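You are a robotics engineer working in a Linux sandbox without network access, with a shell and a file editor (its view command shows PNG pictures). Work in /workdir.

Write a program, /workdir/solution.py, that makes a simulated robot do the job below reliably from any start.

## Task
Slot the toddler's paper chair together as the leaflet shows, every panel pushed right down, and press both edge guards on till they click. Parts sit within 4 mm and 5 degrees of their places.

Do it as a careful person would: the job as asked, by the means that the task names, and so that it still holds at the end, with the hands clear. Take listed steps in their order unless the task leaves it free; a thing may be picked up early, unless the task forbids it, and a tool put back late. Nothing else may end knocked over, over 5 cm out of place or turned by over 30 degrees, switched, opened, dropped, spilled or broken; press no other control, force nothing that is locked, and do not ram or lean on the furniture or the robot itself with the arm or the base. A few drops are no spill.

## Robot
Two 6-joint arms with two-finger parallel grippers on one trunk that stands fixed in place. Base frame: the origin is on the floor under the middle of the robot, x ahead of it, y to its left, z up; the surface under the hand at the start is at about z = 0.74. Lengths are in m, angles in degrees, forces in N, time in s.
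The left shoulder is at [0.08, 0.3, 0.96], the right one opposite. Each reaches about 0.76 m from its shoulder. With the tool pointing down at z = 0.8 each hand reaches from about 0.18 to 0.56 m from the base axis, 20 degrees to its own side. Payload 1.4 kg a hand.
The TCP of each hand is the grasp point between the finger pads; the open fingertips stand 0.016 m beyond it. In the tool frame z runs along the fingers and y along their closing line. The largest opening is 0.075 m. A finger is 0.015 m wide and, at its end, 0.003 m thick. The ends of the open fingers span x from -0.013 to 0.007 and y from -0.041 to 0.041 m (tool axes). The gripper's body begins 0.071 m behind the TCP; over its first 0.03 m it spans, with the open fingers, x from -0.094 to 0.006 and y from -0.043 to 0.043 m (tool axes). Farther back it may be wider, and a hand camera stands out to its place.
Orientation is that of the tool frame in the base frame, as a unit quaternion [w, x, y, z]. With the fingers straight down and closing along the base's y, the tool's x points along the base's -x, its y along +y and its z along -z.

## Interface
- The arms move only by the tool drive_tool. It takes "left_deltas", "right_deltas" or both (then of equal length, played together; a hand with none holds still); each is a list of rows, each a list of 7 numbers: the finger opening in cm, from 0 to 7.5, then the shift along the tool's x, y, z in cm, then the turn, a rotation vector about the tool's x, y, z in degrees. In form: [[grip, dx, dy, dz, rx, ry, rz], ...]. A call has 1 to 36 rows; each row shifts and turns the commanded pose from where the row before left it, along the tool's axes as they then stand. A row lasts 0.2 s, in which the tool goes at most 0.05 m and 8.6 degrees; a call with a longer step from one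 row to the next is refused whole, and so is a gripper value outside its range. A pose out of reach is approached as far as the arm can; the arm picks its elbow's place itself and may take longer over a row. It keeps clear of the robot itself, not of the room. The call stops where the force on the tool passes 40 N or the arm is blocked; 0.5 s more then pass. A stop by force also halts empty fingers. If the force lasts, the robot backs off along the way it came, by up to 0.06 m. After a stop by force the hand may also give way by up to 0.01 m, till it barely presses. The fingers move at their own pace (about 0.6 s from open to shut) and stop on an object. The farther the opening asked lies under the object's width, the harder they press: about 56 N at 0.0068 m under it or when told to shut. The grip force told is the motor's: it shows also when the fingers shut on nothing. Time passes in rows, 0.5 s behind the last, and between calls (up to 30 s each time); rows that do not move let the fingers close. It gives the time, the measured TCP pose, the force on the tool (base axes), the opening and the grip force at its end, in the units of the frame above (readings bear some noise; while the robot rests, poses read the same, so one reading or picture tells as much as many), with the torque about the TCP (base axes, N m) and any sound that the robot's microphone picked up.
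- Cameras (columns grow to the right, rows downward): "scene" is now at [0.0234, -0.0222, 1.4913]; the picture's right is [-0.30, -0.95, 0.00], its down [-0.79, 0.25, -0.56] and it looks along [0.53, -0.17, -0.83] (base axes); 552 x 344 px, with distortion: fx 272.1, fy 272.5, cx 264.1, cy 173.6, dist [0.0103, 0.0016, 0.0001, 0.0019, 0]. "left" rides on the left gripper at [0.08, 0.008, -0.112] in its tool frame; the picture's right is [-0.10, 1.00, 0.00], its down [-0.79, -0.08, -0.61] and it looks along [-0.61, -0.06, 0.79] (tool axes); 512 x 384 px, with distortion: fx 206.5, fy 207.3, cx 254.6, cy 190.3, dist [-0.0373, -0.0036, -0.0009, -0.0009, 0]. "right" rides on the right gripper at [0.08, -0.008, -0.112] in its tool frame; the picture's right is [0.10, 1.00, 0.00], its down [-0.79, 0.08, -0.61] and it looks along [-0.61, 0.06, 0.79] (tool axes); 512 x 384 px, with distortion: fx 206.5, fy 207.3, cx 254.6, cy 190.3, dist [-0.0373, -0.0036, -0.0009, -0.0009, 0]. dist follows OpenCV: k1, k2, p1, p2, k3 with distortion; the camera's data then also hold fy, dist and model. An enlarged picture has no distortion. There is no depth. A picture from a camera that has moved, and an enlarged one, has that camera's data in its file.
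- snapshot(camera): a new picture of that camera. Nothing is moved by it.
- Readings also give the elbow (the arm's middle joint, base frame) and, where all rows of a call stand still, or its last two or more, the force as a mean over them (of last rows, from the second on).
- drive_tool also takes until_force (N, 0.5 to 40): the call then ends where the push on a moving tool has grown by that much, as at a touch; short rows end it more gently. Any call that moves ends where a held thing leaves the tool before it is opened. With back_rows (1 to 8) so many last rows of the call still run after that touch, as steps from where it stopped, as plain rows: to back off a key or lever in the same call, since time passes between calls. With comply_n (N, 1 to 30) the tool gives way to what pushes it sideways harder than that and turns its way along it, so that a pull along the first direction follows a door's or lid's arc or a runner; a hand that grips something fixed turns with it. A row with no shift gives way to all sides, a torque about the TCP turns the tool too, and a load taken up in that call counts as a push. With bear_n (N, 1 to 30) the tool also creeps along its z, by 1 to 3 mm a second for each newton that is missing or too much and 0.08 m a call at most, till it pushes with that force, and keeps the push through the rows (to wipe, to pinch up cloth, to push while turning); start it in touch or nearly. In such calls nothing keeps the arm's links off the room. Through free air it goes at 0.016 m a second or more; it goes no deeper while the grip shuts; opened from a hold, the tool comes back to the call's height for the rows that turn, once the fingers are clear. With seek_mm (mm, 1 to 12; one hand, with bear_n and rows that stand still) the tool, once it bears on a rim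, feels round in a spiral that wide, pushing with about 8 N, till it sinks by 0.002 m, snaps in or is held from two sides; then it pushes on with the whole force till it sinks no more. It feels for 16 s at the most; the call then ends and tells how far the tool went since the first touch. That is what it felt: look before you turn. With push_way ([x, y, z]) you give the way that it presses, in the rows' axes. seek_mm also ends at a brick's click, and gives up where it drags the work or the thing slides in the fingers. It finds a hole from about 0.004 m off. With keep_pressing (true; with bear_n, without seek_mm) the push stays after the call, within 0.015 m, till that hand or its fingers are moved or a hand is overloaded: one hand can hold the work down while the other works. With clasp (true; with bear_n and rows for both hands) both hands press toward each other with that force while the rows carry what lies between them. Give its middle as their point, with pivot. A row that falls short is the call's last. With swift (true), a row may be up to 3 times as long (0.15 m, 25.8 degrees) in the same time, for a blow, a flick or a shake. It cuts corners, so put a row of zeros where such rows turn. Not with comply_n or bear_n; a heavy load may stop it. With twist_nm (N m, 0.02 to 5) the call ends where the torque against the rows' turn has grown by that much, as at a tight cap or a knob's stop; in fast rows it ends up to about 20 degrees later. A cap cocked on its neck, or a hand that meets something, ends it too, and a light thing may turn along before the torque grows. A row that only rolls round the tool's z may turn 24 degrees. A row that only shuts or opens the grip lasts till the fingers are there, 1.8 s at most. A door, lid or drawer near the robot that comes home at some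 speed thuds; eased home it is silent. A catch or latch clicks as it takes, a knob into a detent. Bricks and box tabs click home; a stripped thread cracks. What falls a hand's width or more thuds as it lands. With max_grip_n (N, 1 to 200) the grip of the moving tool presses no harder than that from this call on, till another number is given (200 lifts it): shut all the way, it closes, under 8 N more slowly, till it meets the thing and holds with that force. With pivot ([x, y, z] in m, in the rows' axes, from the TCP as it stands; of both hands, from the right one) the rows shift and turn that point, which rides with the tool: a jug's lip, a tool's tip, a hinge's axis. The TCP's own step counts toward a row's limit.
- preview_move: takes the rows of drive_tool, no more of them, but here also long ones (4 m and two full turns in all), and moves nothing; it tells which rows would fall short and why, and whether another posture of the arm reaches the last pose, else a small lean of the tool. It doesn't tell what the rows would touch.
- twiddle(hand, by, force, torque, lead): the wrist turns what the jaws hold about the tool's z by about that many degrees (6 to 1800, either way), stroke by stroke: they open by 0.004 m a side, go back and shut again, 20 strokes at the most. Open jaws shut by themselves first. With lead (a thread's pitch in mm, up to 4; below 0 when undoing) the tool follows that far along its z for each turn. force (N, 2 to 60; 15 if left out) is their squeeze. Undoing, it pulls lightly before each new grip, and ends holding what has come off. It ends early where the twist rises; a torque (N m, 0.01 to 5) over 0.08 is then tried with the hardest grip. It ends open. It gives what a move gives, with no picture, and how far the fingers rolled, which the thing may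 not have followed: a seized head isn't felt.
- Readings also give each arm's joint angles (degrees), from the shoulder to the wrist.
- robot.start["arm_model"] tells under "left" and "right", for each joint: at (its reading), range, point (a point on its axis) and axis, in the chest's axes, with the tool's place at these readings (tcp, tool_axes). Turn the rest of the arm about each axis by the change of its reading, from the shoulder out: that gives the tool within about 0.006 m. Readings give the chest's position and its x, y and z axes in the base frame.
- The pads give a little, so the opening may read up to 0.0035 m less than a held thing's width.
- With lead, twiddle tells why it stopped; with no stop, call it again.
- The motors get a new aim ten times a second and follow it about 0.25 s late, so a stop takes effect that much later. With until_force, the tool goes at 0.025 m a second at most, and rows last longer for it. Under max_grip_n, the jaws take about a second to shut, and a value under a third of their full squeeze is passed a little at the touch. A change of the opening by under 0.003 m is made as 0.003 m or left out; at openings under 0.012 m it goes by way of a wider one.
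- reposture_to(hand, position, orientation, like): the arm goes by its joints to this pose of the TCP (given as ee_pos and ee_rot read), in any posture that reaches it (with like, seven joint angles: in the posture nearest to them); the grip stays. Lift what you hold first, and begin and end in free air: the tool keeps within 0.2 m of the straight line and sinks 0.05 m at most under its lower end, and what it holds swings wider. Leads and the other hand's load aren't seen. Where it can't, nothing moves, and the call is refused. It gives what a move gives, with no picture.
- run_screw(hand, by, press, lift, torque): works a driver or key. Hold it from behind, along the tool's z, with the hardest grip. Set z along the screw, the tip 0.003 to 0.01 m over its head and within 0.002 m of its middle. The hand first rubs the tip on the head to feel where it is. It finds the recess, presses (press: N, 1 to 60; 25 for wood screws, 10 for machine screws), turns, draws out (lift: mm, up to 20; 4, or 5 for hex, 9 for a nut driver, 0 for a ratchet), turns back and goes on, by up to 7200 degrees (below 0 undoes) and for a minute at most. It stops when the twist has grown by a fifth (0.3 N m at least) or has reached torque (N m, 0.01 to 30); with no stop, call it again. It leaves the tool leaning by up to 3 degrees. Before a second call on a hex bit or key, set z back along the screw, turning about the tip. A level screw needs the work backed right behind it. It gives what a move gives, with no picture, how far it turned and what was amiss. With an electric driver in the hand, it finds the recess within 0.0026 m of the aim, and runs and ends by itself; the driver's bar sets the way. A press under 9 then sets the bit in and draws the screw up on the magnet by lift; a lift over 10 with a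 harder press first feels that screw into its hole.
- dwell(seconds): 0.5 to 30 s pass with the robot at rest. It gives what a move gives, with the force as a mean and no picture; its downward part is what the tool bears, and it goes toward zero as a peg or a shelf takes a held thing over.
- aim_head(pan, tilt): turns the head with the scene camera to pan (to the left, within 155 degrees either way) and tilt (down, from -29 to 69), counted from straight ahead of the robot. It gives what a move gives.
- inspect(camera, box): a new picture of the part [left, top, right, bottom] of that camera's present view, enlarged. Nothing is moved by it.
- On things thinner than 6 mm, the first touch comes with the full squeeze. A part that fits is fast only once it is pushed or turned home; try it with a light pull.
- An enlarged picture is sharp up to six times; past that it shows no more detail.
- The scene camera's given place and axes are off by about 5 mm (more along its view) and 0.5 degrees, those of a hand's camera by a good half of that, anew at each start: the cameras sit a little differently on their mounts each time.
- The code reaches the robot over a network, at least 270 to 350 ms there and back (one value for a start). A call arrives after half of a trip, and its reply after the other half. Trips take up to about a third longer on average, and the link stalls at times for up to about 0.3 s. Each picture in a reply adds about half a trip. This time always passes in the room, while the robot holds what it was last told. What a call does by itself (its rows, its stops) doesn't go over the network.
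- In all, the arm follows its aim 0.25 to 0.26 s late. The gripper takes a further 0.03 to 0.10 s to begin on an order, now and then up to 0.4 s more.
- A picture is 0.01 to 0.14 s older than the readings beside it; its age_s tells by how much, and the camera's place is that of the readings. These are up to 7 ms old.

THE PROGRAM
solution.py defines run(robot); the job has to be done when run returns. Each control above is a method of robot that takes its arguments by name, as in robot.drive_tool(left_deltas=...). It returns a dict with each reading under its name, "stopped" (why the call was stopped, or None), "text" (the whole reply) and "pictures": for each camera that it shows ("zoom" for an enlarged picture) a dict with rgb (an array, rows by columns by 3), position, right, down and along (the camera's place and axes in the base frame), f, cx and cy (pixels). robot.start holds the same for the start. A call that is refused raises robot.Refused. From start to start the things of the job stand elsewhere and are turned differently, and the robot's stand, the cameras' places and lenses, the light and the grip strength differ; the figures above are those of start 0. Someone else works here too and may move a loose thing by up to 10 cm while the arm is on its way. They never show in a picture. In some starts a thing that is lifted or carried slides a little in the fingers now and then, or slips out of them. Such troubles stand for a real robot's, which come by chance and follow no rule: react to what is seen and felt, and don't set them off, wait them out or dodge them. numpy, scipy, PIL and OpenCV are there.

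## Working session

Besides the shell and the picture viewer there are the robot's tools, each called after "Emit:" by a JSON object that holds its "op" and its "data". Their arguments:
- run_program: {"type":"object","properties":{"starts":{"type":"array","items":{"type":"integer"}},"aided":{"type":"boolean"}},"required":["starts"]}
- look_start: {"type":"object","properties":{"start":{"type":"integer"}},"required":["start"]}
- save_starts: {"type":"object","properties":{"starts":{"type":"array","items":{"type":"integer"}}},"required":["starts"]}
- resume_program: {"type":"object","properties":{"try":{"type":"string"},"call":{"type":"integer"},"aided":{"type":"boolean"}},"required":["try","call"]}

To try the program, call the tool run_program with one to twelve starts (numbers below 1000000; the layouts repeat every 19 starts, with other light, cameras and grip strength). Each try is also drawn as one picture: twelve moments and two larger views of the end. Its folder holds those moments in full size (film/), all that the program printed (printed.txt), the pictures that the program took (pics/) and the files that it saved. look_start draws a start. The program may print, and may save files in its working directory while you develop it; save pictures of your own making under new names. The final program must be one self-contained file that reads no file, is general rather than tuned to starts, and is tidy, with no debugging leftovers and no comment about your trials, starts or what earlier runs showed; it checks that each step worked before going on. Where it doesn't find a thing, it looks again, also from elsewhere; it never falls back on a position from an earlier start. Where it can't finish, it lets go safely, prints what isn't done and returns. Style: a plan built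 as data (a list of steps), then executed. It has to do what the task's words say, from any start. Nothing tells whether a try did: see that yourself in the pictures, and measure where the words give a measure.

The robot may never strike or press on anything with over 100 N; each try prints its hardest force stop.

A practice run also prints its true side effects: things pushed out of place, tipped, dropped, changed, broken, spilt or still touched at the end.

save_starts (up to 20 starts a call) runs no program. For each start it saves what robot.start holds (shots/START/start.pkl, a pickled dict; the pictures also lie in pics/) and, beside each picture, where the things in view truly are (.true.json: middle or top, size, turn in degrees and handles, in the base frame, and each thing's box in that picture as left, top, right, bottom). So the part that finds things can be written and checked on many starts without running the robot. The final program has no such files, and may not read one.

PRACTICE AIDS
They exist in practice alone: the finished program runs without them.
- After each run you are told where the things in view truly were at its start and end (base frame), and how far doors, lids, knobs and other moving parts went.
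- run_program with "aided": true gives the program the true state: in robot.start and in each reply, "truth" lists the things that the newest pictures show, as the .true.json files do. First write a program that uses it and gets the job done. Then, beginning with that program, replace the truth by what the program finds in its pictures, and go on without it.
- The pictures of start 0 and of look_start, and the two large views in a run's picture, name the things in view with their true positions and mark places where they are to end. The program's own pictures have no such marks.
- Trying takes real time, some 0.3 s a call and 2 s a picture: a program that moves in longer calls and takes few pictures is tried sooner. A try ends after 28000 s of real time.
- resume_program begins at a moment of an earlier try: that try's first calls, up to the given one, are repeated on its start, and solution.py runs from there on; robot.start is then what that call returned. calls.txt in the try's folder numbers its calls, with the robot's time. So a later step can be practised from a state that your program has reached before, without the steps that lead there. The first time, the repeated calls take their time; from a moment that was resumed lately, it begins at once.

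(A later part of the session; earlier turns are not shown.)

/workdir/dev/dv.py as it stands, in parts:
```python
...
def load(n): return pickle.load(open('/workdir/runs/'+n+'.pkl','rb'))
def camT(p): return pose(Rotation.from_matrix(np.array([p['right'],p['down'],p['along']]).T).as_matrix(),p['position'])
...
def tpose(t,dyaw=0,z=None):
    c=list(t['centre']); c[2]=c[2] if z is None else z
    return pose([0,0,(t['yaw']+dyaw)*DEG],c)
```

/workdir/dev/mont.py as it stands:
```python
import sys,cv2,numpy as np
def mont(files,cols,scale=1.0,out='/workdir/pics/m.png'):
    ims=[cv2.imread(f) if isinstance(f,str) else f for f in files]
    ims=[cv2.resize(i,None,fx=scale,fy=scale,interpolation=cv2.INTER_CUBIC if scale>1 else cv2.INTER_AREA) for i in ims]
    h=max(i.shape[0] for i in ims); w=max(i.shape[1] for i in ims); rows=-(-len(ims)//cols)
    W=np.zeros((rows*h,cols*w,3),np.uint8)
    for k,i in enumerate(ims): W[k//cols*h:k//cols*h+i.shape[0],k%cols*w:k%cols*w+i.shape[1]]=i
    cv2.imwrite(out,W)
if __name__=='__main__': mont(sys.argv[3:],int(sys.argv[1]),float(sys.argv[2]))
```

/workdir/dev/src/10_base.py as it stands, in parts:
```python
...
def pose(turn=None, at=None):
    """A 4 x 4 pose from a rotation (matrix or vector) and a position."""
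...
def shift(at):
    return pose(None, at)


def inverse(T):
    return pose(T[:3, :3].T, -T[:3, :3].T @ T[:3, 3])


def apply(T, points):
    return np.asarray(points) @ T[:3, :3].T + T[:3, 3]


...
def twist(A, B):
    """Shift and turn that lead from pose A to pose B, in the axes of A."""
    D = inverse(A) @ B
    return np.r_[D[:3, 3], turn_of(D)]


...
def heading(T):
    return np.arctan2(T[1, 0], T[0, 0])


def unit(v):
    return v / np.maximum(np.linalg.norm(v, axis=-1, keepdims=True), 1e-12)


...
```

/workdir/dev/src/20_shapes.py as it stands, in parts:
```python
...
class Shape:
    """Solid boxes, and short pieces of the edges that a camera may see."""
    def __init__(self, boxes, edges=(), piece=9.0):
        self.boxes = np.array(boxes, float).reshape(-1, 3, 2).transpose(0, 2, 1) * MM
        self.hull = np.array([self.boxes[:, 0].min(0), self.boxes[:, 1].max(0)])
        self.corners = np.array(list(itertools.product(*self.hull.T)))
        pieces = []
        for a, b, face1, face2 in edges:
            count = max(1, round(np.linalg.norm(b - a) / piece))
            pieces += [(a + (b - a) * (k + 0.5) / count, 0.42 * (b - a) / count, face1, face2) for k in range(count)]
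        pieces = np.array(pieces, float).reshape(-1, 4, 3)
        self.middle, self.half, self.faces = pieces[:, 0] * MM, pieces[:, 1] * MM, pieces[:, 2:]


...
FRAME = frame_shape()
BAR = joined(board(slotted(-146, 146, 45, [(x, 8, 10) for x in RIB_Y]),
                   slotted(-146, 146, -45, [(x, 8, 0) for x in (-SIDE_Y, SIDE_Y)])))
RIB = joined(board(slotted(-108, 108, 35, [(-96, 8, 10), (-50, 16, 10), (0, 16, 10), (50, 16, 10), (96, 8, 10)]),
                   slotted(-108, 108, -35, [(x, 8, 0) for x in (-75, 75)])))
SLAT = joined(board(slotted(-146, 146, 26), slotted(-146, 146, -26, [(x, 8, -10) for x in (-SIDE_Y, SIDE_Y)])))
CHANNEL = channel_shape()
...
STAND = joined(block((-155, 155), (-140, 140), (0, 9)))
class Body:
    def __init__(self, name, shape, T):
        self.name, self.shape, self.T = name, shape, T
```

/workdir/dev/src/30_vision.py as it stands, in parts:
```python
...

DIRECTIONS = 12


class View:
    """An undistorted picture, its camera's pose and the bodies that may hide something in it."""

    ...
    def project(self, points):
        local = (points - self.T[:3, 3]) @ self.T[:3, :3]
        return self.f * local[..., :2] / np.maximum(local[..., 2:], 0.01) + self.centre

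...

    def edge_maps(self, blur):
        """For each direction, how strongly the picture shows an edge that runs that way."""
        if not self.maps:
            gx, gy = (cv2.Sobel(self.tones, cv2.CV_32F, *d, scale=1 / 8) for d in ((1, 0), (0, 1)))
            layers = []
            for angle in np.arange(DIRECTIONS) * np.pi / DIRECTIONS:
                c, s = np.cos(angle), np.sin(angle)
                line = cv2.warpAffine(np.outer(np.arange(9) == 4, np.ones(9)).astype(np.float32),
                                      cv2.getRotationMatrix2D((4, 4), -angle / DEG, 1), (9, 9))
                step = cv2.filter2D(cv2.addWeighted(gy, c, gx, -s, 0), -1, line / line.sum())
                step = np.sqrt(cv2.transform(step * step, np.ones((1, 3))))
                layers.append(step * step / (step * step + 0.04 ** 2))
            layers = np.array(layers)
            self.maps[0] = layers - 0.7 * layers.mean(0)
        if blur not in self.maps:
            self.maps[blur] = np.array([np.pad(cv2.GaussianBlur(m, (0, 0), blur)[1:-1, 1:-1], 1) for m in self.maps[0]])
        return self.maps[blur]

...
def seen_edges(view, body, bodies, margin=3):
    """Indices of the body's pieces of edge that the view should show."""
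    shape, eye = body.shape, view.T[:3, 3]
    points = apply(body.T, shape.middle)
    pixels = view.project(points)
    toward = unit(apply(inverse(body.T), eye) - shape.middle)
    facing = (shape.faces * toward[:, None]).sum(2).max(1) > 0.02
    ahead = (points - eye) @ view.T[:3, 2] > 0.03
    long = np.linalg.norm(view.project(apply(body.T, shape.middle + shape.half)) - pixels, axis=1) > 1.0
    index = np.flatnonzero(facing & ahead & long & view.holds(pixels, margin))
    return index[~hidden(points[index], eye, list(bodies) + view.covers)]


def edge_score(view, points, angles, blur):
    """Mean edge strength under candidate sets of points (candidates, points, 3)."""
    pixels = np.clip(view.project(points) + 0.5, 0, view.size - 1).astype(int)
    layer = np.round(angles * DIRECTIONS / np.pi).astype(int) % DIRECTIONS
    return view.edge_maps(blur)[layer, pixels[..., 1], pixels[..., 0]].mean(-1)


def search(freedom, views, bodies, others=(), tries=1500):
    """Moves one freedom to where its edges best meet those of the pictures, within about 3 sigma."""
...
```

```bash
cd /workdir/dev
cat > src/40_arm.py <<'EOF'
# ---------------------------------------------------------------- arms

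UPPER_ARM, FOREARM, WRIST = 0.264, 0.2523, 0.074
SHOULDER_OUT, ELBOW_BEND = 0.02, 13.76 * DEG
WRIST_TO_TCP = np.array([0.044, 0.0, 0.166])
JOINTS = [0, 1, 3, 4, 5, 6]
FINGER = [(15, 5, -9, 3), (5, 6, -16, 5), (-5, 6, -26, 8), (-15, 6, -35, 12), (-25, 6, -45, 15),
          (-35, 6, -55, 19), (-45, 7, -68, 23), (-55, 8, -90, 26), (-66, 8, -96, 26)]  # z, x, x, thickness


def hand_balls(opening):
    """Balls (x, y, z, radius) that fill the gripper; the fingers' come first."""
    balls = []
    for z, front, back, thick in FINGER:
        r = thick / 2
        for x in np.linspace(back + r, front - r, int((front - back) / max(thick, 9)) + 2):
            balls += [(x, s * (opening / MM / 2 + r), min(z, 15 - r), r) for s in (-1, 1)]
    balls += [(x, y, -83, 13) for x in (-83, -64, -44, -24, -5) for y in (-32, -11, 11, 32)]
    balls += [(-44, 0, z, 33) for z in (-115, -140, -166)] + [(-85, 0, -103, 16)]
    balls += [(x, 0, -119, 11) for x in (5, 25, 45, 65)] + [(86, 0, -115, 20)]
    return np.array(balls) * MM


def hand_shape(opening):
    """The gripper as boxes, a little too large, to tell what it hides."""
    boxes = [((-100, 9), (-47, 47), (-97, -68)), ((-80, -10), (-34, 34), (-200, -97))]
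    for (z0, *_), (z1, front, back, thick) in zip(FINGER, FINGER[1:]):
        half = opening / MM / 2
        boxes += [((back - 1, front + 1), sorted((s * (half - 1), s * (half + thick + 1))), (z1, z0 + 2)) for s in (-1, 1)]
    return Shape(boxes)


CAMERA_BOOM = Shape([((-10, 72), (-14, 14), (-127, -111)), ((70, 103), (-22, 22), (-132, -98))])


class Arm:
    """Kinematics of one arm, for many poses at once."""

    def __init__(self, start, side):
        model = start["arm_model"][side]
        self.side, self.sign = side, 1 if side == "left" else -1
        points = np.array(model["point"]) @ np.array(start["chest axes"]) + start["chest position"]
        self.base = np.r_[points[0, :2], points[1, 2]]
        self.limits = np.array(model["range"])[JOINTS] * DEG

    def forward(self, q):
        """Tool poses, and the places of shoulder, elbow, wrist and hand joints."""
        q = np.atleast_2d(q)
        swing, tip = -self.sign * q[:, :1], q[:, 1:4].sum(1, keepdims=True)
        out = np.cos(swing) * X + np.sin(swing) * Y
        across = np.cross(Z, out)

        def way(angle):
            return np.sin(angle) * out + np.cos(angle) * Z

        shoulder = self.base + SHOULDER_OUT * out
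        elbow = shoulder + UPPER_ARM * way(q[:, 1:2])
        wrist = elbow + FOREARM * way(q[:, 1:2] + q[:, 2:3] - ELBOW_BEND)
        hand = wrist + WRIST * way(tip)
        lean, roll = self.sign * (q[:, 4:5] - np.pi / 2), -self.sign * q[:, 5:]
        z = np.cos(lean) * way(tip) + np.sin(lean) * across
        plain = np.cross(across, way(tip))
        x = np.cos(roll) * plain + np.sin(roll) * np.cross(z, plain)
        T = np.tile(np.eye(4), (len(q), 1, 1))
        T[:, :3, :3] = np.stack([x, np.cross(z, x), z], axis=2)
        T[:, :3, 3] = hand + T[:, :3, :3] @ WRIST_TO_TCP
        return T, np.stack([shoulder, elbow, wrist, hand], axis=1)

    def solve(self, T):
        """Joint angles for tool poses, and the room left to the nearest limit (degrees, or mm of reach)."""
        T = np.reshape(T, (-1, 4, 4))
        x, z = T[:, :3, 0], T[:, :3, 2]
        hand = T[:, :3, 3] - T[:, :3, :3] @ WRIST_TO_TCP - self.base
        out = unit(hand * [1, 1, 0])
        across = np.cross(Z, out)
        tip = np.arctan2((z * out).sum(1), z[:, 2]) % (2 * np.pi)
        link = np.sin(tip)[:, None] * out + np.cos(tip)[:, None] * Z
        plain = np.cross(across, link)
        wrist = hand - WRIST * link - SHOULDER_OUT * out
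        reach = np.linalg.norm(wrist, axis=1)
        bend = np.arccos(np.clip((reach ** 2 - UPPER_ARM ** 2 - FOREARM ** 2) / (2 * UPPER_ARM * FOREARM), -1, 1))
        lift = (np.arctan2((wrist * out).sum(1), wrist[:, 2])
                - np.arctan2(FOREARM * np.sin(bend), UPPER_ARM + FOREARM * np.cos(bend)))
        q = np.c_[-self.sign * np.arctan2(out[:, 1], out[:, 0]), lift, bend + ELBOW_BEND, tip - lift - bend - ELBOW_BEND,
                  np.pi / 2 + self.sign * np.arcsin(np.clip((z * across).sum(1), -1, 1)),
                  -self.sign * np.arctan2((x * np.cross(z, plain)).sum(1), (x * plain).sum(1))]
        room = np.minimum(q - self.limits[:, 0], self.limits[:, 1] - q) / DEG - [0, 0, 0, 0, 8, 0]
        return q, np.minimum(room.min(1), (UPPER_ARM + FOREARM - reach) / MM / 2)

    def link_balls(self, joints):
        """Balls along the links, from the places of the joints."""
        rows = [(0, 0.0, 60), (0, 0.35, 50), (0, 0.7, 55), (1, 0.0, 65), (1, 0.25, 50), (1, 0.5, 40), (1, 0.75, 38),
                (2, 0.0, 42), (2, 0.6, 48)]
        return (np.stack([joints[:, k] * (1 - s) + joints[:, k + 1] * s for k, s, _ in rows], axis=1),
                np.array([r for *_, r in rows]) * MM)

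    def link_bodies(self, q):
        """The links as boxes, to tell what they hide."""
        joints = self.forward(q)[1][0]
        across = unit(np.cross(Z, joints[0] - self.base))
        bodies = []
        for a, b, half in zip(joints, joints[1:], (62, 48, 52)):
            box = Shape([((-half, np.linalg.norm(b - a) / MM + 0.7 * half), (-half, half), (-half, half))])
            bodies.append(Body("link", box, pose(np.c_[unit(b - a), across, np.cross(unit(b - a), across)], a)))
        return bodies


def clearance(centres, radii, bodies, far=0.04):
    """For each set of balls (sets, balls, 3): its least distance from the bodies, up to far."""
    least = np.full(len(centres), far)
    for body in bodies:
        local = apply(inverse(body.T), centres)
        hull = body.shape.hull
        sets, balls = np.nonzero((np.maximum(hull[0] - local, local - hull[1]).max(2) < radii + far))
        if len(sets):
            near = local[sets, balls][:, None]
            outside = np.maximum(np.maximum(body.shape.boxes[:, 0] - near, near - body.shape.boxes[:, 1]), 0)
            np.minimum.at(least, sets, np.sqrt((outside ** 2).sum(2).min(1)) - radii[balls])
    return least


def carried(T, balls):
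    """Where balls that ride on the tool are at each of its poses."""
    return balls[:, :3] @ T[:, :3, :3].transpose(0, 2, 1) + T[:, None, :3, 3]


DOWNWARD = np.array([[-1.0, 0, 0], [0, 1, 0], [0, 0, -1]])


def top_grip(at, tilt, spin=0.0):
    """A tool pose in a part's axes: fingers down and closing along y, tipped toward x, spun about the vertical."""
    return pose(Z * spin, at) @ pose(-Y * tilt) @ pose(DOWNWARD)


EOF
cat > reach.py <<'EOF'
from dv import *
st=pickle.load(open('/workdir/shots/8/start.pkl','rb')); L=Arm(st,'left'); R=Arm(st,'right')
TABLE=Body('table',Shape([((0,2000),(-2000,2000),(700,740))]),np.eye(4))
def layout(s):
    T=json.load(open(f'/workdir/shots/{s}/pics/000_scene.true.json'))['things']; g=lambda n:[t for t in T if n in t['name']]
    fr=Body('frame',FRAME,tpose(g('frame')[0],90,.74))
    def B(n,sh,key):
        o=[]
        for t in sorted(g(n),key=key):
            t=dict(t); t['yaw']=(t['yaw']+90)%180-90; o.append(Body(n,sh,tpose(t)))
        return o
    y=lambda t:t['centre'][1]
    return fr,B('bar',BAR,y),B('rib',RIB,y),B('channel',CHANNEL,lambda t:-y(t)),B('slat',SLAT,y)
def place(x,y,z,yaw): return pose(Z*yaw*DEG,np.array([x,y,z])*MM)
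def options(arm,part,target,others,chair,width,openw,depth,rise,offs):
    top=part.shape.hull[1,2]
    C=[(s,t,sp,fl) for s in offs for t in range(-30,66,5) for sp in(0,) for fl in(0,180)]
    G=np.array([top_grip([s*MM,0,top-depth*MM],t*DEG,sp*DEG) for s,t,sp,fl in C]); Fl=np.array([pose(Z*c[3]*DEG) for c in C])
    room=np.full(len(C),99.); clr=np.full(len(C),.04)
    for P,ob,op in((part.T@G,others,openw),(shift(Z*.04)@part.T@G,others,openw),(target@Fl@G,chair,width+.012),(shift(Z*rise)@target@Fl@G,chair,width)):
        q,m=arm.solve(P); room=np.minimum(room,m); hb=hand_balls(op); hb=hb[hb[:,2]<-0.03]
        clr=np.minimum(clr,clearance(carried(P,hb),hb[:,3],ob+[TABLE])); c,r=arm.link_balls(arm.forward(q)[1]); clr=np.minimum(clr,clearance(c,r,ob))
    hb=hand_balls(width); hb=hb[hb[:,2]<-0.07]; clr=np.minimum(clr,clearance(carried(G,hb),hb[:,3],[Body('',part.shape,np.eye(4))])+.003)
    sc=np.minimum(np.minimum(room,8),clr/MM)-np.array([abs(c[0])/100+abs(c[1])/200 for c in C]); k=sc.argmax()
    return C[k],room[k],clr[k]/MM
def analyse(s,move=np.eye(4),verbose=True):
    fr,bars,ribs,ch,sl=layout(s); fr.T=fr.T@move; loose=bars+ribs+ch+sl; chair=[fr]; out=[]
    plan=[(L,b,place(x,0,109,-90),.006,.024,8,.1) for b,x in zip(bars,BAR_X[::-1])]+[(L,b,place(-33.5,y,119,0),.006,.024,8,.08) for b,y in zip(ribs,RIB_Y)]
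    plan+=[(R,b,place(x,0,133.5+15,90),.048,.064,0,.045) for b,x in zip(ch,CHANNEL_X[::-1])]+[(L,sl[i],place(x,0,f+10,-90),.006,.024,8,r) for i,x,f,r in zip((1,0,2),SLAT_X,SLAT_FOOT,(.055,.055,.075))]
    for arm,b,t,w,o,d,r in plan:
        loose.remove(b); offs=(-75,-25,25,75) if b.shape is RIB else range(-135,31,15)
        c,room,clr=options(arm,b,fr.T@t,loose+chair,chair+loose,w,o,d,r,offs); b.T=fr.T@t; chair.append(b)
        out.append(f"{c[0]}/{c[1]}{'f' if c[3] else ''}"+('' if min(room,clr)>4 else f'[!{room:.0f},{clr:.0f}]'))
    return out
if __name__=='__main__':
    q=np.random.uniform(-.4,.4,(3,6))+np.radians([0,27,93,60,90,0]); print(abs(L.solve(L.forward(q)[0])[0]-q).max(),abs(R.solve(R.forward(q)[0])[0]-q).max(), L.forward(np.radians(st['left_joint angles'])[JOINTS])[0][0,:3,3],st['left_ee_pos'])
    for s in range(19): print(s,' '.join(analyse(s)))
EOF
python3 reach.py
```

```text
4.440892098500626e-16 4.440892098500626e-16 [0.397 0.301 0.884] [0.3967, 0.3012, 0.8836]
0 -15/40 0/25 -25/65[!3,5] -25/40 -25/20 0/-5f 0/0 0/0 0/0 -30/45[!5,3] -30/55[!-0,-0] -60/65[!-7,-3]
1 30/65[!-72,-17] -30/65[!-6,3] -25/50 -25/45 -25/40 -30/50 0/40 0/30 0/30 30/65[!-96,-17] 30/65[!-116,-17] 30/65[!-142,-17]
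2 0/30 0/10 -25/35 -25/15 -25/5 0/30 0/-15f 0/5 0/0 -30/40 -135/55[!4,5] -105/65[!-2,0]
3 0/15 0/0 -25/5 -25/0 -25/0 0/35 0/25 0/15 0/10 -30/25 -45/45[!6,3] -30/65[!-1,3]
4 -30/50 0/15 -25/25 -25/15 -25/10 0/30 0/15 0/10 0/5 -30/65[!-0,-2] 0/65[!-21,-17] 0/65[!-51,-17]
5 -30/55 0/10 -25/20 -25/15 -25/10 -135/60 0/40 0/30 0/15 -30/65[!-4,-2] 15/65[!-25,-17] 15/65[!-54,-17]
6 -30/45 0/15 -25/25 -25/15 -25/10 -135/60[!4,10] 0/35 0/20 0/10 -30/60[!5,-1] -15/65[!-12,-11] -15/65[!-42,-7]
7 -30/50 0/15 -25/35 -25/20 -25/15 0/30 0/15 0/10 0/0 -30/60[!1,-1] -60/65[!-14,-13] -60/65[!-44,-3]
8 0/25 0/5 -25/15 -25/5 -25/0 15/40 0/25 0/15 0/10 -30/40 -30/55[!-2,-0] 0/65[!-20,-17]
9 -120/65[!-13,4] -30/40 -75/60 -25/50 -25/40 -15/65[!-16,-10] -30/65 0/35 0/20 -120/65[!-37,0] -105/65[!-59,-9] -105/65[!-86,0]
10 -30/40 0/15 -25/40 -25/20 -25/10 0/40 0/10 0/5 0/0 -30/50[!2,-1] -15/60[!-8,-5] -90/65[!-25,-10]
11 -30/55 0/20 -25/35 -25/20 -25/15 -30/55 0/40 0/20 0/10 -120/65[!0,0] -60/65[!-21,-13] -45/65[!-50,4]
12 -15/35 0/5 -25/15 -25/5 -25/5 0/25 0/15 0/10 0/10 -30/60[!5,-1] -15/65[!-13,-11] 30/65[!-41,-17]
13 30/45[!-6,-6] 0/0f -25/15 -25/10 -25/10 -30/45 0/40 0/35 0/25 30/65[!-18,-17] 30/65[!-40,-17] 30/65[!-69,-17]
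14 -30/60 0/15 -25/30 -25/20 -25/10 -30/55 0/40 0/25 0/15 -15/65[!-10,-7] 0/65[!-32,-17] 0/65[!-61,-17]
15 -120/65[!5,4] 0/25 -25/45 -25/35 -25/20 0/30 0/15 0/10 0/5 -60/65[!-18,-13] -60/65[!-40,-13] -45/65[!-69,4]
16 -30/60[!3,5] 0/5 -25/10 -25/10 -25/10 -135/60 -30/55 -30/45 0/40 -15/65[!-12,-7] 30/65[!-30,-17] 30/65[!-59,-17]
17 0/30 0/10 -25/30 -25/15 -25/5 -30/65[!9,-0] 0/35 0/-15f 0/5 -30/40 -135/55[!2,5] -105/65[!-3,0]
18 -15/40 0/10 -25/15 -25/10 -25/5 0/35 0/20 0/15 0/10 -30/60[!4,-1] -15/65[!-14,-11] 15/65[!-43,-17]
```

```bash
cd /workdir/dev
python3 - <<'EOF'
s=open('src/20_shapes.py').read()
s=s.replace('''        pieces = []
''','''        random, sizes = np.random.default_rng(0), self.boxes[:, 1] - self.boxes[:, 0]
        which = random.choice(len(sizes), 48, p=sizes.prod(1) / sizes.prod(1).sum())
        self.inside = self.boxes[which, 0] + sizes[which] * random.uniform(0.1, 0.9, (48, 3))
        pieces = []
''')
s=s.replace('''    def __init__(self, name, shape, T):
        self.name, self.shape, self.T = name, shape, T
''','''    def __init__(self, name, shape, T, colour="brown"):
        self.name, self.shape, self.T, self.colour = name, shape, T, colour
''')
open('src/20_shapes.py','w').write(s)
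s=open('src/30_vision.py').read()
s=s.replace('''DIRECTIONS = 12
''','''DIRECTIONS = 12
COLOURS = {  # log red / green, log green / blue, and how far each may be off
    "brown": (0.17, 0.28, 0.11, 0.14), "red": (0.58, 0.62, 0.22, 0.3), "yellow": (0.2, 1.0, 0.18, 0.35),
    "green": (-0.5, 0.37, 0.2, 0.2), "grey": (0.0, -0.03, 0.07, 0.1), "table": (-0.12, 0.07, 0.08, 0.1)}
''')
s=s.replace('''    def edge_maps(self, blur):''','''    def colour_map(self, colour):
        if colour not in self.maps:
            warm, pale, warm_off, pale_off = COLOURS[colour]
            r, g, b = cv2.split(self.tones)
            self.maps[colour] = np.exp(-0.5 * (((r - g - warm) / warm_off) ** 2 + ((g - b - pale) / pale_off) ** 2) ** 2)
        return self.maps[colour]

    def colour_at(self, colour, points):
        pixels = np.clip(self.project(points) + 0.5, 0, self.size - 1).astype(int)
        return self.colour_map(colour)[pixels[..., 1], pixels[..., 0]]

    def edge_maps(self, blur):''').replace("if not self.maps:","if 0 not in self.maps:")
s+='''def sweep(view, bodies, xs, ys, yaws, others=(), count=6):
    """The best distinct poses of the first body, with the rest riding on it, among upright ones on a grid."""
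    home = [b.T for b in bodies]
    rides = [inverse(home[0]) @ T for T in home]
    places = np.array(list(itertools.product(xs, ys, [home[0][2, 3]])))
    middle = places.mean(0)
    random, scores = np.random.default_rng(0), []
    for yaw in yaws:
        for body, ride in zip(bodies, rides):
            body.T = pose(Z * yaw, middle) @ ride
        seen = [(b, seen_edges(view, b, bodies, margin=-1000)) for b in bodies]
        points = np.vstack([apply(b.T, b.shape.middle[index]) for b, index in seen])
        way = view.project(np.vstack([apply(b.T, (b.shape.middle + b.shape.half)[index]) for b, index in seen]))
        way -= view.project(points)
        pick = random.permutation(len(points))[:160]
        offsets = (places - middle)[:, None]
        colour = np.mean([view.colour_at(b.colour, apply(b.T, b.shape.inside[:max(8, 48 // len(bodies))]) + offsets).mean(1)
                          for b in bodies], axis=0)
        score, likely = 0.3 * colour, colour > 0.5 * colour.max()
        score[likely] += edge_score(view, points[pick] + offsets[likely], np.arctan2(*way[pick].T[::-1]), 2)
        scores.append(score)
    for body, T in zip(bodies, home):
        body.T = T
    found = []
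    for k in np.argsort(-np.ravel(scores))[:4000]:
        T = pose(Z * yaws[k // len(places)], places[k % len(places)])
        inside = apply(T, bodies[0].shape.inside)[None]
        distinct = all((abs(twist(T, other)[[0, 1, 5]]) > [0.06, 0.018, 0.15]).any() for other in found)
        if distinct and clearance(inside, np.zeros(inside.shape[1]), others)[0] > 0:
            found.append(T)
            if len(found) == count:
                break
    return found


'''
s=s.replace("long = np.linalg.norm(view.project(apply(body.T, shape.middle + shape.half)) - pixels, axis=1) > 1.0","long = np.linalg.norm(view.project(apply(body.T, shape.middle + shape.half)) - pixels, axis=1) > 0.7")
open('src/30_vision.py','w').write(s)
EOF
cat > t1.py <<'EOF'
from dv import *
def stand():
    S=Body('stand',STAND,shift([0,0,.74]),'grey'); o=[S]
    for sh,x,y,c in [(BAR,0,-119,'brown'),(BAR,0,-85,'brown'),(RIB,40,-51,'brown'),(RIB,40,-17,'brown'),(RIB,40,17,'brown'),(SLAT,0,51,'yellow'),(SLAT,0,85,'green'),(SLAT,0,119,'red')]:
        o.append(Body('p',sh,S.T@shift([x*MM,y*MM,.009-sh.hull[0,2]]),c))
    return o
def ev(c,ts,dy=0):
    o=[]
    for T in c:
        t=min(ts,key=lambda t:np.linalg.norm(T[:2,3]-t['centre'][:2])); o.append((np.round((T[:2,3]-t['centre'][:2])*1e3).astype(int).tolist(),int((heading(T)/DEG-t['yaw']-dy+90)%180-90)))
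    return o
for s in (1,4,5,9,16):
    p=load(f'008_start{s}/wide'); v=View(p,camT(p)); g=lambda n:[t for t in p['truth'] if n in t['name']]
    t0=time.process_time(); fr=Body('frame',FRAME,shift([0,0,.74]))
    c=sweep(v,[fr],np.arange(.3,.66,.008),np.arange(-.25,.28,.008),np.arange(-33,34,3)*DEG,count=3); print(s,'frame',ev(c,g('frame'),90),round(time.process_time()-t0,1)); fr.T=c[0]
    S=stand(); c=sweep(v,S,np.arange(.28,.66,.01),np.arange(.05,.6,.006),np.arange(-24,25,3)*DEG,count=3); 
    b=min(g('bar'),key=lambda t:t['centre'][1]); print('  stand',ev([T@shift([0,-.119,0]) for T in c],[b]),round(time.process_time()-t0,1))
    ch=Body('c',CHANNEL,shift([0,0,.7755])); c=sweep(v,[ch],np.arange(.26,.68,.008),np.arange(-.7,fr.T[1,3]-.1,.005),np.arange(-36,37,3)*DEG,[fr],count=8); print('  ch',ev(c,g('channel')),round(time.process_time()-t0,1))
EOF
python3 t1.py
```

```text
1 frame [([16, 7], 0), ([16, 31], -9), ([72, -17], 0)] 0.4
  stand [([16, 15], 0), ([47, 36], 15), ([18, 33], 6)] 0.7
  ch [([-7, 27], -29), ([9, -18], -23), ([9, 12], -2), ([8, 10], -2), ([0, 0], 7), ([1, -3], -32), ([0, -25], -23), ([-7, 7], 7)] 1.4
4 frame [([3, -5], 1), ([67, -13], -2), ([-5, -37], 13)] 0.5
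  stand [([5, -7], -1), ([29, 12], 11), ([-4, -20], -10)] 0.9
  ch [([4, -3], 0), ([7, -2], 0), ([13, -7], -1), ([8, -4], -1), ([-1, -7], 9), ([-57, -2], 36), ([15, 28], 21), ([252, 57], -6)] 1.6
5 frame [([3, -1], -2), ([3, -25], 7), ([-21, -17], -8)] 0.5
  stand [([3, -1], -1), ([22, 8], 8), ([-7, -19], -1)] 0.9
  ch [([-7, -7], -2), ([-6, -6], 0), ([-6, -4], 0), ([-3, -3], 1), ([-14, -16], 9), ([2, 31], -21), ([2, 1], -9), ([2, 21], 24)] 1.6
9 frame [([14, 0], -1), ([6, -24], 11), ([78, 0], -1)] 0.4
  stand [([-8, -2], -2), ([31, 23], 7), ([29, 22], 16)] 0.8
  ch [([3, 1], 0), ([-2, 2], 0), ([9, 33], -27), ([12, 34], -27), ([22, -13], 42), ([-7, 3], 0), ([-23, 33], -27), ([14, 22], -27)] 1.3
16 frame [([-9, -1], 2), ([-1, 15], -7), ([7, -25], 11)] 0.4
  stand [([3, -4], 4), ([-25, -15], -5), ([-15, 3], -5)] 0.9
  ch [([-7, -7], 2), ([-9, -10], -1), ([-2, -8], -1), ([15, -5], -37), ([-17, -10], -37), ([-2, 32], -22), ([-9, -20], 8), ([-9, 15], -22)] 1.5
```

```bash
cd /workdir; ls; ls dev dev/src runs
```

```text
dev
pics
runs
shots
solution.py
start0
dev:
calib.py
dv.py
e2.py
e3.py
e4.py
geo.py
lib0.py
mock.py
mont.py
reach.py
rect.py
src
t1.py

dev/src:
10_base.py
20_shapes.py
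30_vision.py
40_arm.py

runs:
002_start1
003_start8
004_start8
005_start8
006_start8
007_start8
008_start1
008_start16
008_start4
008_start5
008_start9
```

```bash
cd /workdir/dev; cat src/10_base.py src/20_shapes.py
```

```text
"""Slots the toddler's paper chair together and presses its two edge guards on.

Every part is found by fitting its outline to pictures of the head and hand cameras.
The same fit tells where a hand and what it holds truly are, and steers them.
"""
import itertools

import cv2
import numpy as np
from scipy.spatial.transform import Rotation

cv2.setNumThreads(1)

MM = 0.001
DEG = np.pi / 180
X, Y, Z = np.eye(3)


# ---------------------------------------------------------------- poses

def pose(turn=None, at=None):
    """A 4 x 4 pose from a rotation (matrix or vector) and a position."""
    T = np.eye(4)
    if turn is not None:
        turn = np.asarray(turn, float)
        T[:3, :3] = turn if turn.ndim == 2 else cv2.Rodrigues(turn)[0]
    if at is not None:
        T[:3, 3] = at
    return T


def shift(at):
    return pose(None, at)


def inverse(T):
    return pose(T[:3, :3].T, -T[:3, :3].T @ T[:3, 3])


def apply(T, points):
    return np.asarray(points) @ T[:3, :3].T + T[:3, 3]


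def turn_of(T):
    return Rotation.from_matrix(T[:3, :3]).as_rotvec()


def twist(A, B):
    """Shift and turn that lead from pose A to pose B, in the axes of A."""
    D = inverse(A) @ B
    return np.r_[D[:3, 3], turn_of(D)]


def moved(T, step):
    return T @ pose(step[3:], step[:3])


def heading(T):
    return np.arctan2(T[1, 0], T[0, 0])


def unit(v):
    return v / np.maximum(np.linalg.norm(v, axis=-1, keepdims=True), 1e-12)


def spread(shift_mm, turn_deg):
    """Standard deviations of a pose, each given once or per axis."""
    return np.r_[np.broadcast_to(shift_mm, 3) * MM, np.broadcast_to(turn_deg, 3) * DEG]


# ---------------------------------------------------------------- shapes (given in mm)

class Shape:
    """Solid boxes, and short pieces of the edges that a camera may see."""

    def __init__(self, boxes, edges=(), piece=9.0):
        self.boxes = np.array(boxes, float).reshape(-1, 3, 2).transpose(0, 2, 1) * MM
        self.hull = np.array([self.boxes[:, 0].min(0), self.boxes[:, 1].max(0)])
        self.corners = np.array(list(itertools.product(*self.hull.T)))
        random, sizes = np.random.default_rng(0), self.boxes[:, 1] - self.boxes[:, 0]
        which = random.choice(len(sizes), 48, p=sizes.prod(1) / sizes.prod(1).sum())
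        self.inside = self.boxes[which, 0] + sizes[which] * random.uniform(0.1, 0.9, (48, 3))
        pieces = []
        for a, b, face1, face2 in edges:
            count = max(1, round(np.linalg.norm(b - a) / piece))
            pieces += [(a + (b - a) * (k + 0.5) / count, 0.42 * (b - a) / count, face1, face2) for k in range(count)]
        pieces = np.array(pieces, float).reshape(-1, 4, 3)
        self.middle, self.half, self.faces = pieces[:, 0] * MM, pieces[:, 1] * MM, pieces[:, 2:]


def slotted(x0, x1, z, slots=()):
    """The corners of a level rim; each slot is (middle, width, height of its end)."""
    rim = [(x0, z)]
    for x, width, end in slots:
        rim += [(x - width / 2, z), (x - width / 2, end), (x + width / 2, end), (x + width / 2, z)]
    return rim + [(x1, z)]


def board(top, bottom, middle=0.0, axes=(X, Y, Z), thick=6.0, chamfer=3.0, rims=None):
    """Boxes and edges of a board cut along two rims; rims limits its edges to a range of heights."""
    along, across, up = axes
    boxes, edges, outline = [], [], []
    cuts = sorted({x for x, _ in top + bottom})
    for a, b in zip(cuts, cuts[1:]):
        low, high = ([z for x, z in rim if x <= a][-1] for rim in (bottom, top))
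        ends = [along * a + across * (middle - thick / 2) + up * low, along * b + across * (middle + thick / 2) + up * high]
        boxes.append(np.sort(ends, axis=0).T)
    corners = np.array(top + bottom[::-1], float)
    for before, corner, after in zip(np.roll(corners, 1, 0), corners, np.roll(corners, -1, 0)):
        into, out = unit(corner - before), unit(after - corner)
        convex = into[0] * out[1] < into[1] * out[0]
        outline += [corner - chamfer * into, corner + chamfer * out] if convex and chamfer else [corner]
    points = np.array(outline) @ [along, up] + across * middle
    ways = unit(np.roll(outline, -1, 0) - outline)
    normals = np.c_[-ways[:, 1], ways[:, 0]] @ [along, up]
    side = across * thick / 2
    for k, (a, b) in enumerate(zip(points, np.roll(points, -1, 0))):
        if rims and max(a @ up, b @ up) > rims:
            continue
        edges.append((a - side, a + side, normals[k - 1], normals[k]))
        if np.linalg.norm(b - a) > 4.5:
            edges += [(a + s * side, b + s * side, normals[k], s * across) for s in (-1, 1)]
    return boxes, edges


def block(x, y, z):
    return board(slotted(*x, z[1]), slotted(*x, z[0]), sum(y) / 2, thick=y[1] - y[0], chamfer=0)


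def joined(*pieces, **options):
    return Shape([b for boxes, _ in pieces for b in boxes], [e for _, edges in pieces for e in edges], **options)


SEAT = 154.0
SIDE_Y = 120.0
BAR_X = (-108.5, 41.5)
RIB_Y = (-60.0, 0.0, 60.0)
CHANNEL_X = (-108.5, -58.5, -8.5, 41.5)
SLAT_X = (83.5, 105.5, 127.5)
SLAT_FOOT = (186.0, 240.0, 294.0)
POST_TOP = 344.0


def frame_shape():
    notch = SEAT - 25
    top = slotted(-148.5, 69.5, SEAT, [(-129.5, 8, notch), (BAR_X[0], 8, SEAT - 45), (-83.5, 16, notch),
                                       (-33.5, 16, notch), (16.5, 16, notch), (BAR_X[1], 8, SEAT - 45),
                                       (62.5, 8, notch)])
    for x0, x1, z, x, foot in zip((69.5, 92.5, 114.5), (92.5, 114.5, 148.5), (214, 268, POST_TOP), SLAT_X, SLAT_FOOT):
        top += slotted(x0, x1, z, [(x, 8, foot)])
    sides = [board(top, slotted(-148.5, 148.5, 0), y) for y in (-SIDE_Y, SIDE_Y)]
    back = board(slotted(-117, 117, BACK_TOP), slotted(-117, 117, 0), BACK_X, (Y, X, Z), chamfer=0)
    return joined(*sides, back)


def channel_shape():
    foot = slotted(-146, 146, -26.5, [(x, 8, -4.5) for x in range(-120, 121, 60)])
    legs = [board(slotted(-146, 146, 26.5), foot, y, rims=20) for y in (-21, 21)]
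    top = block((-146, 146), (-24, 24), (20.5, 26.5))
    upper = [e for e in top[1] if min(e[0][2], e[1][2]) > 26]
    ends = [(np.array([x, y, -23.5]), np.array([x, y, 26.5]), np.sign(x) * X, np.sign(abs(y) - 21) * np.sign(y) * Y)
            for x in (-146, 146) for y in (-24, -18, 18, 24)]
    return joined(*legs, (top[0], upper + ends))


def guard_shape():
    return joined(block((-18, 18), (-6.5, 6.5), (-8.5, 8.5)), piece=5.0)


BACK_X, BACK_TOP = 143.5, 260.0
FRAME = frame_shape()
BAR = joined(board(slotted(-146, 146, 45, [(x, 8, 10) for x in RIB_Y]),
                   slotted(-146, 146, -45, [(x, 8, 0) for x in (-SIDE_Y, SIDE_Y)])))
RIB = joined(board(slotted(-108, 108, 35, [(-96, 8, 10), (-50, 16, 10), (0, 16, 10), (50, 16, 10), (96, 8, 10)]),
                   slotted(-108, 108, -35, [(x, 8, 0) for x in (-75, 75)])))
SLAT = joined(board(slotted(-146, 146, 26), slotted(-146, 146, -26, [(x, 8, -10) for x in (-SIDE_Y, SIDE_Y)])))
CHANNEL = channel_shape()
GUARD = guard_shape()
STAND = joined(block((-155, 155), (-140, 140), (0, 9)))


class Body:
    def __init__(self, name, shape, T, colour="brown"):
        self.name, self.shape, self.T, self.colour = name, shape, T, colour
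```

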